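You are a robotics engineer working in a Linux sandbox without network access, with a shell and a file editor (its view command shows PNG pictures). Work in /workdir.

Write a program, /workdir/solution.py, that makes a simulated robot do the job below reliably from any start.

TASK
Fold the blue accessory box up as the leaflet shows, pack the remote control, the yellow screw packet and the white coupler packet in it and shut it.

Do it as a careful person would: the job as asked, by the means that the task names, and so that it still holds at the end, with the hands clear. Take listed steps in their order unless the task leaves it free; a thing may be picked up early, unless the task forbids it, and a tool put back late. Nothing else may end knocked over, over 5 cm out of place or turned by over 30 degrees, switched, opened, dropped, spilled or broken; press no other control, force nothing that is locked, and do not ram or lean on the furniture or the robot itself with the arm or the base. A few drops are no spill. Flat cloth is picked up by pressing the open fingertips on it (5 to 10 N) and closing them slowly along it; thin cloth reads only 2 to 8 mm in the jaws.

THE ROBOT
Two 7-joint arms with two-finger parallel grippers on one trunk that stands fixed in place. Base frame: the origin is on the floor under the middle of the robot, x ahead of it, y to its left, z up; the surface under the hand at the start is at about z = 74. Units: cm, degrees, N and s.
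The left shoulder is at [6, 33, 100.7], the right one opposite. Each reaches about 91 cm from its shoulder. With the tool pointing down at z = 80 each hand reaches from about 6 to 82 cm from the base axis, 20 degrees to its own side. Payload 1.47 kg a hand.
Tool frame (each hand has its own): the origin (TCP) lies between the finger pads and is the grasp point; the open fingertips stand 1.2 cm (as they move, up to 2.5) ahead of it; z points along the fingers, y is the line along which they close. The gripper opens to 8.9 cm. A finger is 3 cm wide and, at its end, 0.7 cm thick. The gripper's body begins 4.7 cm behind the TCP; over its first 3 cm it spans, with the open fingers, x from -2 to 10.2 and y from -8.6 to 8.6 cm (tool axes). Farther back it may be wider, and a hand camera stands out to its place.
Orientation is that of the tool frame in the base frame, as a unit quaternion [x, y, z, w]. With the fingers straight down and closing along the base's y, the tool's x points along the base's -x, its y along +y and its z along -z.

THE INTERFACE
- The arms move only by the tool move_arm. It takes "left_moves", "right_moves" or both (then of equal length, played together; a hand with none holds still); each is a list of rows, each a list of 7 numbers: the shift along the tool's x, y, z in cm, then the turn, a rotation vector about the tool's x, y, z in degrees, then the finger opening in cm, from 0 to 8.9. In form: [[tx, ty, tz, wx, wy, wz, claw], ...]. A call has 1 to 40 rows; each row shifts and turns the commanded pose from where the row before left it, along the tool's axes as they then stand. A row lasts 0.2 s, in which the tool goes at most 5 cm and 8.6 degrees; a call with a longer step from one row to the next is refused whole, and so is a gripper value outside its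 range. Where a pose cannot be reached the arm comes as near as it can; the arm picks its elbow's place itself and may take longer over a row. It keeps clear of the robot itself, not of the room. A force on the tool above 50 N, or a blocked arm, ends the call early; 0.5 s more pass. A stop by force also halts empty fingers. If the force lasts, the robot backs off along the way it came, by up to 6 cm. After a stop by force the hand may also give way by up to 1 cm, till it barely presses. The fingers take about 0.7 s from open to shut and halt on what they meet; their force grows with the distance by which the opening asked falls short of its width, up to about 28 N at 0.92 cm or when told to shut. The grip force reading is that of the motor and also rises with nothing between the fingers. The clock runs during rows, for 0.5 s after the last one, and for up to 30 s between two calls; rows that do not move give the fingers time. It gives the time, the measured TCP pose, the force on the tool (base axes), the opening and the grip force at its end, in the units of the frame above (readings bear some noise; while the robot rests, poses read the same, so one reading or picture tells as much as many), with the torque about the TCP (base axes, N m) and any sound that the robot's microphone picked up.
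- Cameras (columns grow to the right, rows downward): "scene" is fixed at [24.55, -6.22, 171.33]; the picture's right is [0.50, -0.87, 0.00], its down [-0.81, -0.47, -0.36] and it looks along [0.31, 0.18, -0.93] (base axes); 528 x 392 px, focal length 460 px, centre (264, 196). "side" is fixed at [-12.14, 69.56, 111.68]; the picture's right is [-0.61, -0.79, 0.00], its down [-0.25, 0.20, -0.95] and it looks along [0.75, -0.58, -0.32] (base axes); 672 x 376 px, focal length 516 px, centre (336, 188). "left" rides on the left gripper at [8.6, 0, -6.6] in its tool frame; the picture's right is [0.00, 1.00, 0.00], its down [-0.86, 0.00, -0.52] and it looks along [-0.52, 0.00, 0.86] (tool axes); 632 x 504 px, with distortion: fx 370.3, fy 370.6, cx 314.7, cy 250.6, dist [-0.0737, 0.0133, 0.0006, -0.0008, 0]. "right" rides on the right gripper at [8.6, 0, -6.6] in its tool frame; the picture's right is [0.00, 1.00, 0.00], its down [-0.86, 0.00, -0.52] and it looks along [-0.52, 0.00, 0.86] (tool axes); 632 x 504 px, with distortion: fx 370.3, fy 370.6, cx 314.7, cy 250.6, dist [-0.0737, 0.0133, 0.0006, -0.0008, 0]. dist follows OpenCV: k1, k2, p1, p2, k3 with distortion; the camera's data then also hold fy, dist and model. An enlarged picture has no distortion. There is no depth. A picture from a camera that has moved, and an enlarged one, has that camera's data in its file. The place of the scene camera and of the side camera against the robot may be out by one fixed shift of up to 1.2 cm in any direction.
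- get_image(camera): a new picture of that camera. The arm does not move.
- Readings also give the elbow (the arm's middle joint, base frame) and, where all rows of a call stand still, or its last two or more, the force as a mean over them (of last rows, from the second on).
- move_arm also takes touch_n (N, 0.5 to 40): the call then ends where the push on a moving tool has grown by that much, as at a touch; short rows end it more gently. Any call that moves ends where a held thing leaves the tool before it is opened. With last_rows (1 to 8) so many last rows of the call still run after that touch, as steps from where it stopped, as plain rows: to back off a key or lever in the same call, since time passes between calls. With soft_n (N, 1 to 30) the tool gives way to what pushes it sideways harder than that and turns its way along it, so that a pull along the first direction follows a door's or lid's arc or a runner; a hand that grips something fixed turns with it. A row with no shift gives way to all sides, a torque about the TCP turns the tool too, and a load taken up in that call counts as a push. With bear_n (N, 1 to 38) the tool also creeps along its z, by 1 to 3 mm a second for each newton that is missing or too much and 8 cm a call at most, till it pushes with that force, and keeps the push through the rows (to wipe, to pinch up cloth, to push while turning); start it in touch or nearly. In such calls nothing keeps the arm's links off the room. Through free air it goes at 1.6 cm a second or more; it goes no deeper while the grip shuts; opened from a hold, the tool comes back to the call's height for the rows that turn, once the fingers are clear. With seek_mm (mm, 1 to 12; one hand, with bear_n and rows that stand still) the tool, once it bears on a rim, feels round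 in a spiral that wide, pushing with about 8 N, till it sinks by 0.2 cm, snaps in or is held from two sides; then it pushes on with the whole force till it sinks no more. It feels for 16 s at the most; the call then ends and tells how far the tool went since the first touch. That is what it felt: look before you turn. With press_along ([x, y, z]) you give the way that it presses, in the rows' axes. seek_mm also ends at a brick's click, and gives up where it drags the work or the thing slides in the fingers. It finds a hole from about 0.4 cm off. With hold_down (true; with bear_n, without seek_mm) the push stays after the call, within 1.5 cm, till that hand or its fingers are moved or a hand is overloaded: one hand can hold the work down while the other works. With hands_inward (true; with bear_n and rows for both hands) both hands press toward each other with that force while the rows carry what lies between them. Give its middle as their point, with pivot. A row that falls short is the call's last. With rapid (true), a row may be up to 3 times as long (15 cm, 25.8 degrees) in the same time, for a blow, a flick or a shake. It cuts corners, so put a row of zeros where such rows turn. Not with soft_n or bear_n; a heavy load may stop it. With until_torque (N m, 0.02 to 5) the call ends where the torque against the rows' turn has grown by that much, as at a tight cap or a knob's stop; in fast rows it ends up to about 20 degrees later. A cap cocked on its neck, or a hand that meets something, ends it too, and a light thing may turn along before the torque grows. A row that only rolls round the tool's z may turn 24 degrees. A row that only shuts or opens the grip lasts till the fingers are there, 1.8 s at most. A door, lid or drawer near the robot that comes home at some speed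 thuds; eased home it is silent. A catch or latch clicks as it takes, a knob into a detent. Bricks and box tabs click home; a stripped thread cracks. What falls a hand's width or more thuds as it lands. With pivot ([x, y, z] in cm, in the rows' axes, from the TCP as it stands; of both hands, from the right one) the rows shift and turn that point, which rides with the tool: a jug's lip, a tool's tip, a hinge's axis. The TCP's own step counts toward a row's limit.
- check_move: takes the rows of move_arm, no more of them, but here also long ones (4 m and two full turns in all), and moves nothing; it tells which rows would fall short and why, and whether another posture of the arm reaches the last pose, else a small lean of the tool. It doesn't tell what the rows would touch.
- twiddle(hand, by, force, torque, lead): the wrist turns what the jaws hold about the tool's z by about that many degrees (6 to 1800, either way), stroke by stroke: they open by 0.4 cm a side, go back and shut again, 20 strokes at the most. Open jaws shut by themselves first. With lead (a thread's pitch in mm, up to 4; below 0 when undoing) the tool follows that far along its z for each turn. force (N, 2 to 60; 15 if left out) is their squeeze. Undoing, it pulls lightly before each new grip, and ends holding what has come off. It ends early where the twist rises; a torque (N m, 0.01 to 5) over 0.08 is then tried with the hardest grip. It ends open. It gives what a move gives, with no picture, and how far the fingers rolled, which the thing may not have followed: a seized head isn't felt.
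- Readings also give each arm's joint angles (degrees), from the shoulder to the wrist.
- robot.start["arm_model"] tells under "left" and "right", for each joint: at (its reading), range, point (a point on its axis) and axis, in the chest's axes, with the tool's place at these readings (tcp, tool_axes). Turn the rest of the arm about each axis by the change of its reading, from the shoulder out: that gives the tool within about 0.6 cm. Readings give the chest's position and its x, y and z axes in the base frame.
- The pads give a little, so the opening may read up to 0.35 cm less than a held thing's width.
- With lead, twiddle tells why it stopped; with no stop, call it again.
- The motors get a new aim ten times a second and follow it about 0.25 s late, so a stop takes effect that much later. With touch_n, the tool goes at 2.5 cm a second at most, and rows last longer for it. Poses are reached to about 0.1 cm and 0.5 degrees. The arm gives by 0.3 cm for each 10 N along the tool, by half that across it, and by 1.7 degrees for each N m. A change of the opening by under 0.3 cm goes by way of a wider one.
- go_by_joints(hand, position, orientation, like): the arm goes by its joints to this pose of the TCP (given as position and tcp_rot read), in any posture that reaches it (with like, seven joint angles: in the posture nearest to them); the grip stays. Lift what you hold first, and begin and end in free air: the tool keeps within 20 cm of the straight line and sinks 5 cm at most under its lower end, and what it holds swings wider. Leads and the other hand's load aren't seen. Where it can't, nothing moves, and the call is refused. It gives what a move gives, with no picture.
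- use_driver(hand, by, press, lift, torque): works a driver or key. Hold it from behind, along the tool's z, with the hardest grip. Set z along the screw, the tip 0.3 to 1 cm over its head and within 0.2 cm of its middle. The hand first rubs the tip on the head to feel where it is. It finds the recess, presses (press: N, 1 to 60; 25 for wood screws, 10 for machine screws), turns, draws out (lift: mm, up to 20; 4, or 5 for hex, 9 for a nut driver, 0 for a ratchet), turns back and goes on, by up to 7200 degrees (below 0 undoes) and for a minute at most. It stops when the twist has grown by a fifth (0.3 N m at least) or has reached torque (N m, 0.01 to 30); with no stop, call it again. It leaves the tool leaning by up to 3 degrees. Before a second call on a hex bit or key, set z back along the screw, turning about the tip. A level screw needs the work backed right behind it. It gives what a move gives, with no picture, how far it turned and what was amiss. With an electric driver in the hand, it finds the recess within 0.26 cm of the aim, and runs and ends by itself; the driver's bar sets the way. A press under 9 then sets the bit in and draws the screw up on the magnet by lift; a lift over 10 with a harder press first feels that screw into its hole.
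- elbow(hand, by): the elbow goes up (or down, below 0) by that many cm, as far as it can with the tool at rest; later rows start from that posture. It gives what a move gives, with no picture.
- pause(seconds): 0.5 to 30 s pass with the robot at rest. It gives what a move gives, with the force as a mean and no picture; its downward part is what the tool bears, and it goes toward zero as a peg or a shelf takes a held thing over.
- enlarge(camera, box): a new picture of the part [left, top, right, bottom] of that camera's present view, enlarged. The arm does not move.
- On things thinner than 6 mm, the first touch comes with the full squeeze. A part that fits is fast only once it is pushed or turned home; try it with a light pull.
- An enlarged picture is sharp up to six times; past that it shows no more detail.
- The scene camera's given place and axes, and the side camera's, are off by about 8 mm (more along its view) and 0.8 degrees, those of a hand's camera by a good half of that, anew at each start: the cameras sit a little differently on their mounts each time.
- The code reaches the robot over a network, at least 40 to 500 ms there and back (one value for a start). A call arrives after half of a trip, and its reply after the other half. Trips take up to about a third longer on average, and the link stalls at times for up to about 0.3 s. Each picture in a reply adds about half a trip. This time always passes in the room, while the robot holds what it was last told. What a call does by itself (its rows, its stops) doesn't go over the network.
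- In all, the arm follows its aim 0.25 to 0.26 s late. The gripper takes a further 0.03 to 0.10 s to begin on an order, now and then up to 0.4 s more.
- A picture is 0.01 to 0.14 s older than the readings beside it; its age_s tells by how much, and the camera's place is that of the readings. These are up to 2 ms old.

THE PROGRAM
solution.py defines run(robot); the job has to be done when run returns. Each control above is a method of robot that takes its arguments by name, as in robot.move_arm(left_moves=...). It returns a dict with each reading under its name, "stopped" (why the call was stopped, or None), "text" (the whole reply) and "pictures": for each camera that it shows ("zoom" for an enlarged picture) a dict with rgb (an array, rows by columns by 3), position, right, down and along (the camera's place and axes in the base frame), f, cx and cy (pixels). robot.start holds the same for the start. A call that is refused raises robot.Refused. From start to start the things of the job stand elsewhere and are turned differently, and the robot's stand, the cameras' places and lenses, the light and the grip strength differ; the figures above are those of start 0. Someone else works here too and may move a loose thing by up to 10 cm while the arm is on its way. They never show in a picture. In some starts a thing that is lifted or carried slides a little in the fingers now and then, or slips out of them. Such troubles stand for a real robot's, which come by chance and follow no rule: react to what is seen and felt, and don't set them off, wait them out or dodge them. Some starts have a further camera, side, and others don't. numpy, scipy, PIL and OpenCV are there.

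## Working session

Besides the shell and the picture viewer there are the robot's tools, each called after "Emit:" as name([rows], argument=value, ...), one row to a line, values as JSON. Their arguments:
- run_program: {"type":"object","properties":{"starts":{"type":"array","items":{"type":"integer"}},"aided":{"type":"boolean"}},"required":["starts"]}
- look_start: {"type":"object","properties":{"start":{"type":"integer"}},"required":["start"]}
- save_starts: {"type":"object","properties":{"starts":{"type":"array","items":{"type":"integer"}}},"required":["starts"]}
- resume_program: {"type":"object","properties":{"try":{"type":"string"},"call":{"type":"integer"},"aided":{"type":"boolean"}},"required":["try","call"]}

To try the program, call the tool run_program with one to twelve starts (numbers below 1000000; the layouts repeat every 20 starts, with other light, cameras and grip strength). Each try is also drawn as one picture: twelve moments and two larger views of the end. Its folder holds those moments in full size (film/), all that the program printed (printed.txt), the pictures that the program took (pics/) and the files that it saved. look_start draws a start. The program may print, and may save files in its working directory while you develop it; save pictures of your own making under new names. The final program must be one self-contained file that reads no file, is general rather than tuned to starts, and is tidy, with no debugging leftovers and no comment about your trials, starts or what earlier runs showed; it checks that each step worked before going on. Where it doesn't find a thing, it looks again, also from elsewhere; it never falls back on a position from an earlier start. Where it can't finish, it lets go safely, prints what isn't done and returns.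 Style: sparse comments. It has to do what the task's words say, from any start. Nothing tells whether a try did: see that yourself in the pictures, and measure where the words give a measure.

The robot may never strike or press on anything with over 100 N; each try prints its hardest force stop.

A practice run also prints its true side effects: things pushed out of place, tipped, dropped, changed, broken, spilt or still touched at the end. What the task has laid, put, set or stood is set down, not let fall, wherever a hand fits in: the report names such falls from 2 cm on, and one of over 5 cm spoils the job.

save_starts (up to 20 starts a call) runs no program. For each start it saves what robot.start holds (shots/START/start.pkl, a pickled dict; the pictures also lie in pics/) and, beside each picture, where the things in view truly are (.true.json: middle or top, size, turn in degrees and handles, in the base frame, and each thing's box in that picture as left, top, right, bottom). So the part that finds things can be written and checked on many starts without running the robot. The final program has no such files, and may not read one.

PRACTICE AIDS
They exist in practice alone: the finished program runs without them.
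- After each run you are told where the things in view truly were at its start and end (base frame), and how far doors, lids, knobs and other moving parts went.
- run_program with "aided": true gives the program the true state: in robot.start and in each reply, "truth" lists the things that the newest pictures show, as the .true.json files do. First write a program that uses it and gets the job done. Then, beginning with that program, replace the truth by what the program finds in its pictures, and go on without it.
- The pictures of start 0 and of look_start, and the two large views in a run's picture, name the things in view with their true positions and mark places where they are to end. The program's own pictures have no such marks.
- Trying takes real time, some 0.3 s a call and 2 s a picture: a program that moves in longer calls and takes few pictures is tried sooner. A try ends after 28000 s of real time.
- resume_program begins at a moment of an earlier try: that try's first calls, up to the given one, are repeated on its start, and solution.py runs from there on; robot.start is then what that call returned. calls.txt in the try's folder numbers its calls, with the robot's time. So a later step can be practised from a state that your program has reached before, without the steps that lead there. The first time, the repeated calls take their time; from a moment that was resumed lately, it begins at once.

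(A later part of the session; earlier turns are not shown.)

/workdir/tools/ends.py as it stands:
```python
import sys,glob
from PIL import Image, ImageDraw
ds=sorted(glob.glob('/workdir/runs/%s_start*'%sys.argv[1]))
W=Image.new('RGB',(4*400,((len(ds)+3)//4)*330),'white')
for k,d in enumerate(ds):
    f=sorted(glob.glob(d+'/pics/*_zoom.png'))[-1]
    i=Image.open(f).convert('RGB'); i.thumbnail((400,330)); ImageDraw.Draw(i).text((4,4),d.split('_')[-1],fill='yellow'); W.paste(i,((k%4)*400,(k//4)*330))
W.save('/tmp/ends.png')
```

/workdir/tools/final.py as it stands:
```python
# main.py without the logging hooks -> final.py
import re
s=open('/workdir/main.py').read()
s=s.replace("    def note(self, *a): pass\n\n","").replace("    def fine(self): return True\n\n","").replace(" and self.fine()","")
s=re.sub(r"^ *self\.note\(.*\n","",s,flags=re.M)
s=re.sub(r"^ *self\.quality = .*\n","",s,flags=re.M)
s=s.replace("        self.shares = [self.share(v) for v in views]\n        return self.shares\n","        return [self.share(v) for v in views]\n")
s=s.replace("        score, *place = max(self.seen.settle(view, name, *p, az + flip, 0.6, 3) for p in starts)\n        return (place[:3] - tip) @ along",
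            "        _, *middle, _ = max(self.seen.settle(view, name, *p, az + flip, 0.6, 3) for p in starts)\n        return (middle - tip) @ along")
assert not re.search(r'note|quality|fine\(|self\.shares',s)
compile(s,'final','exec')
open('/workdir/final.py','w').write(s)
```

```bash
cd /workdir && cmp solution.py runs/063_start141/solution.py && echo same && cp final.py tools/final_063.py && python tools/ends.py 063
```

```text
same
```

View /tmp/ends.png

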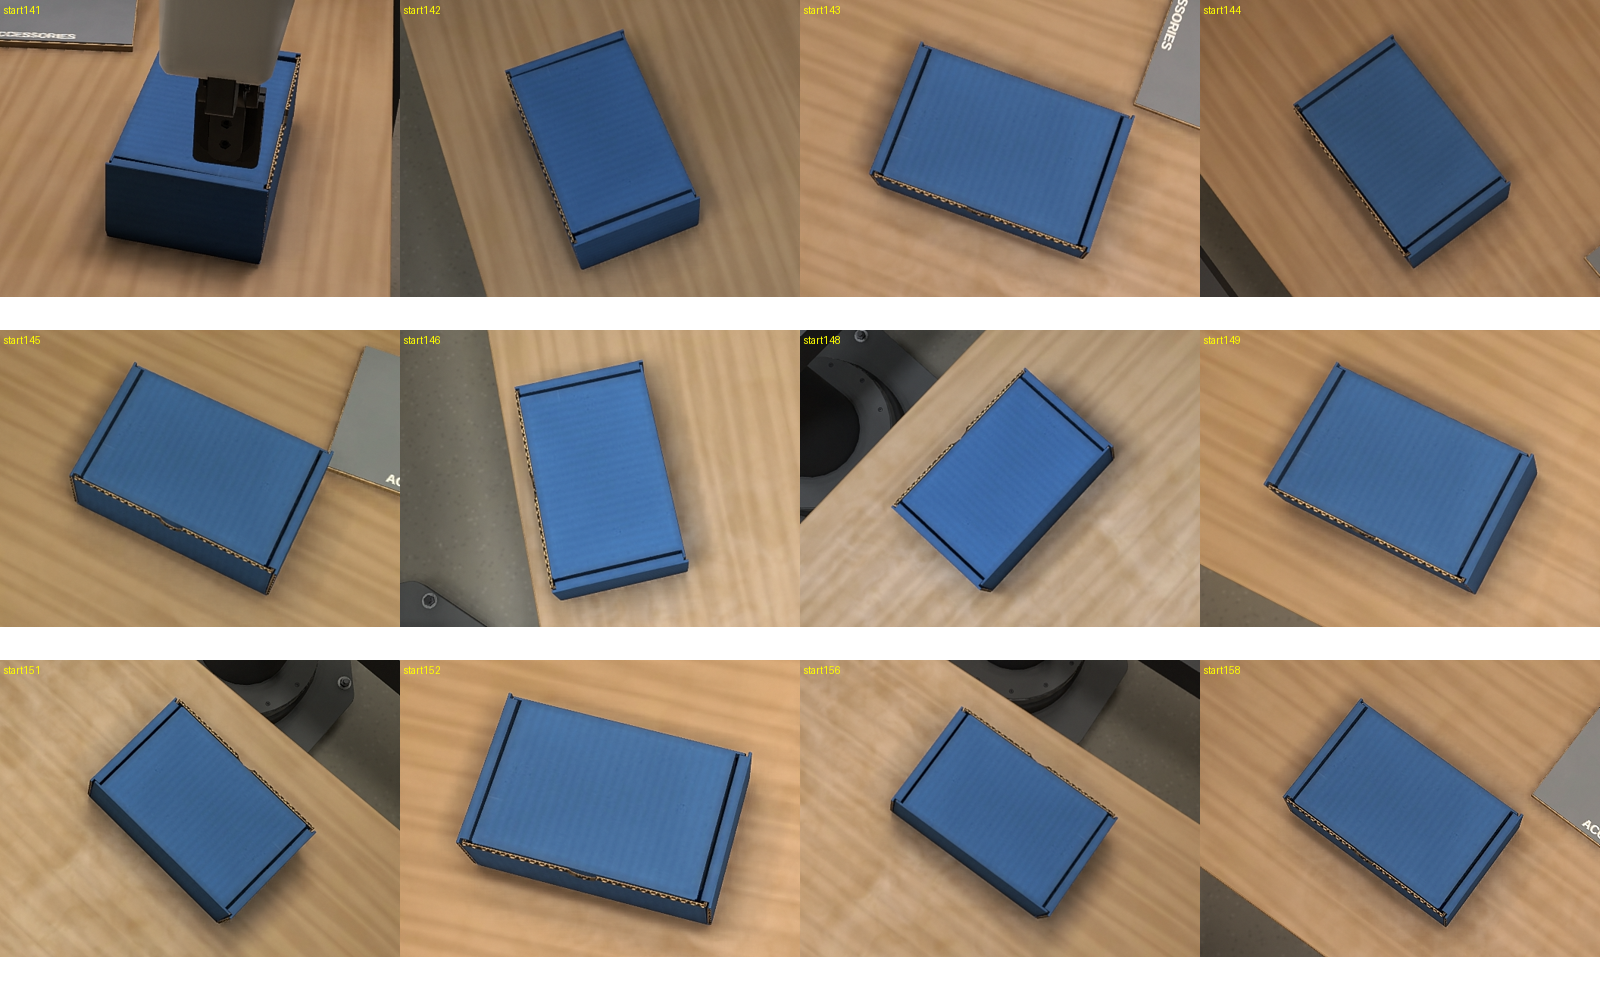

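View /workdir/runs/063_start141/film.png

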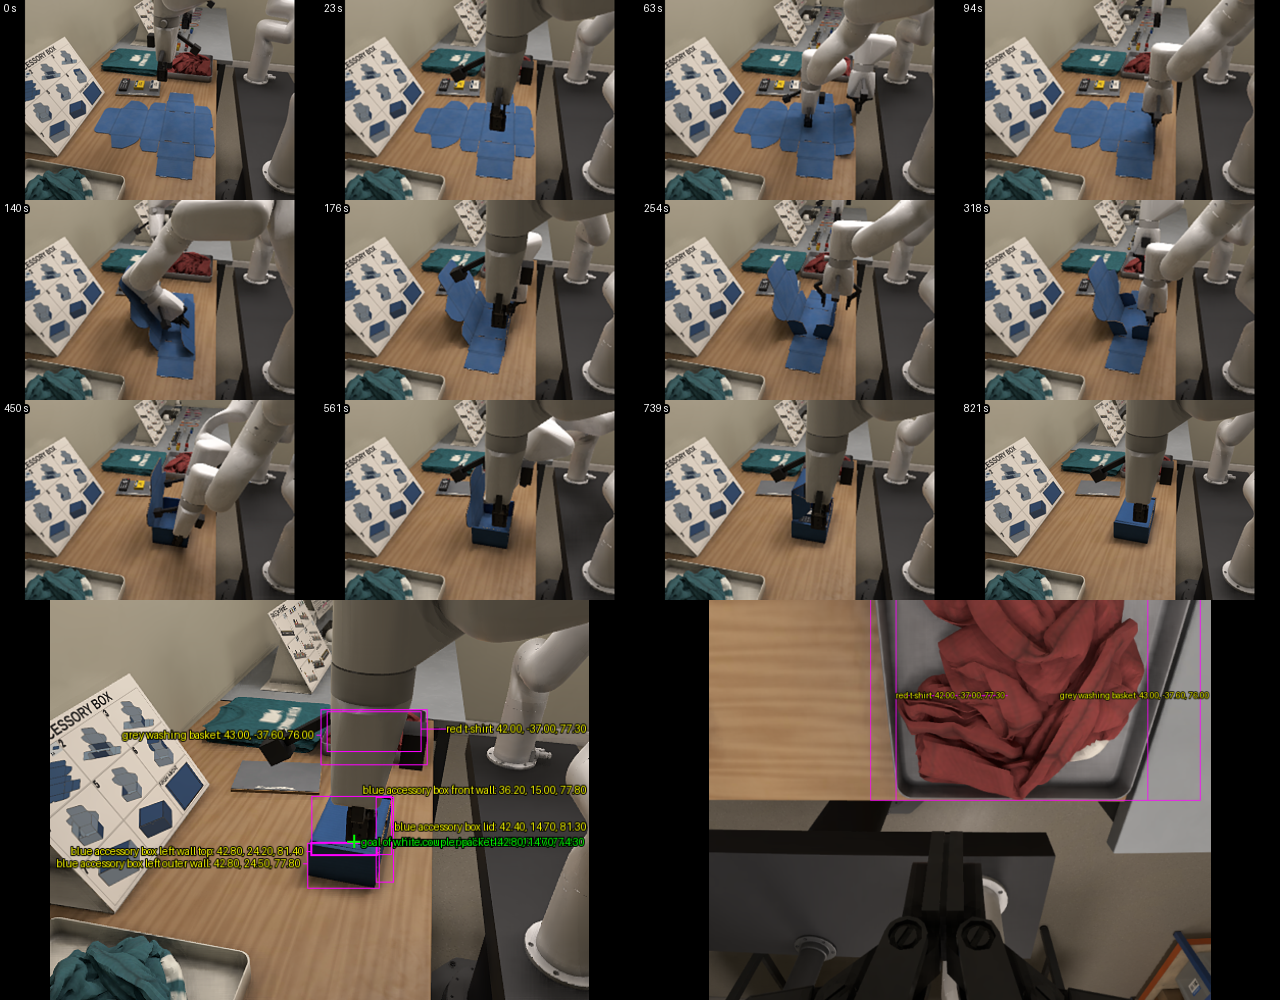

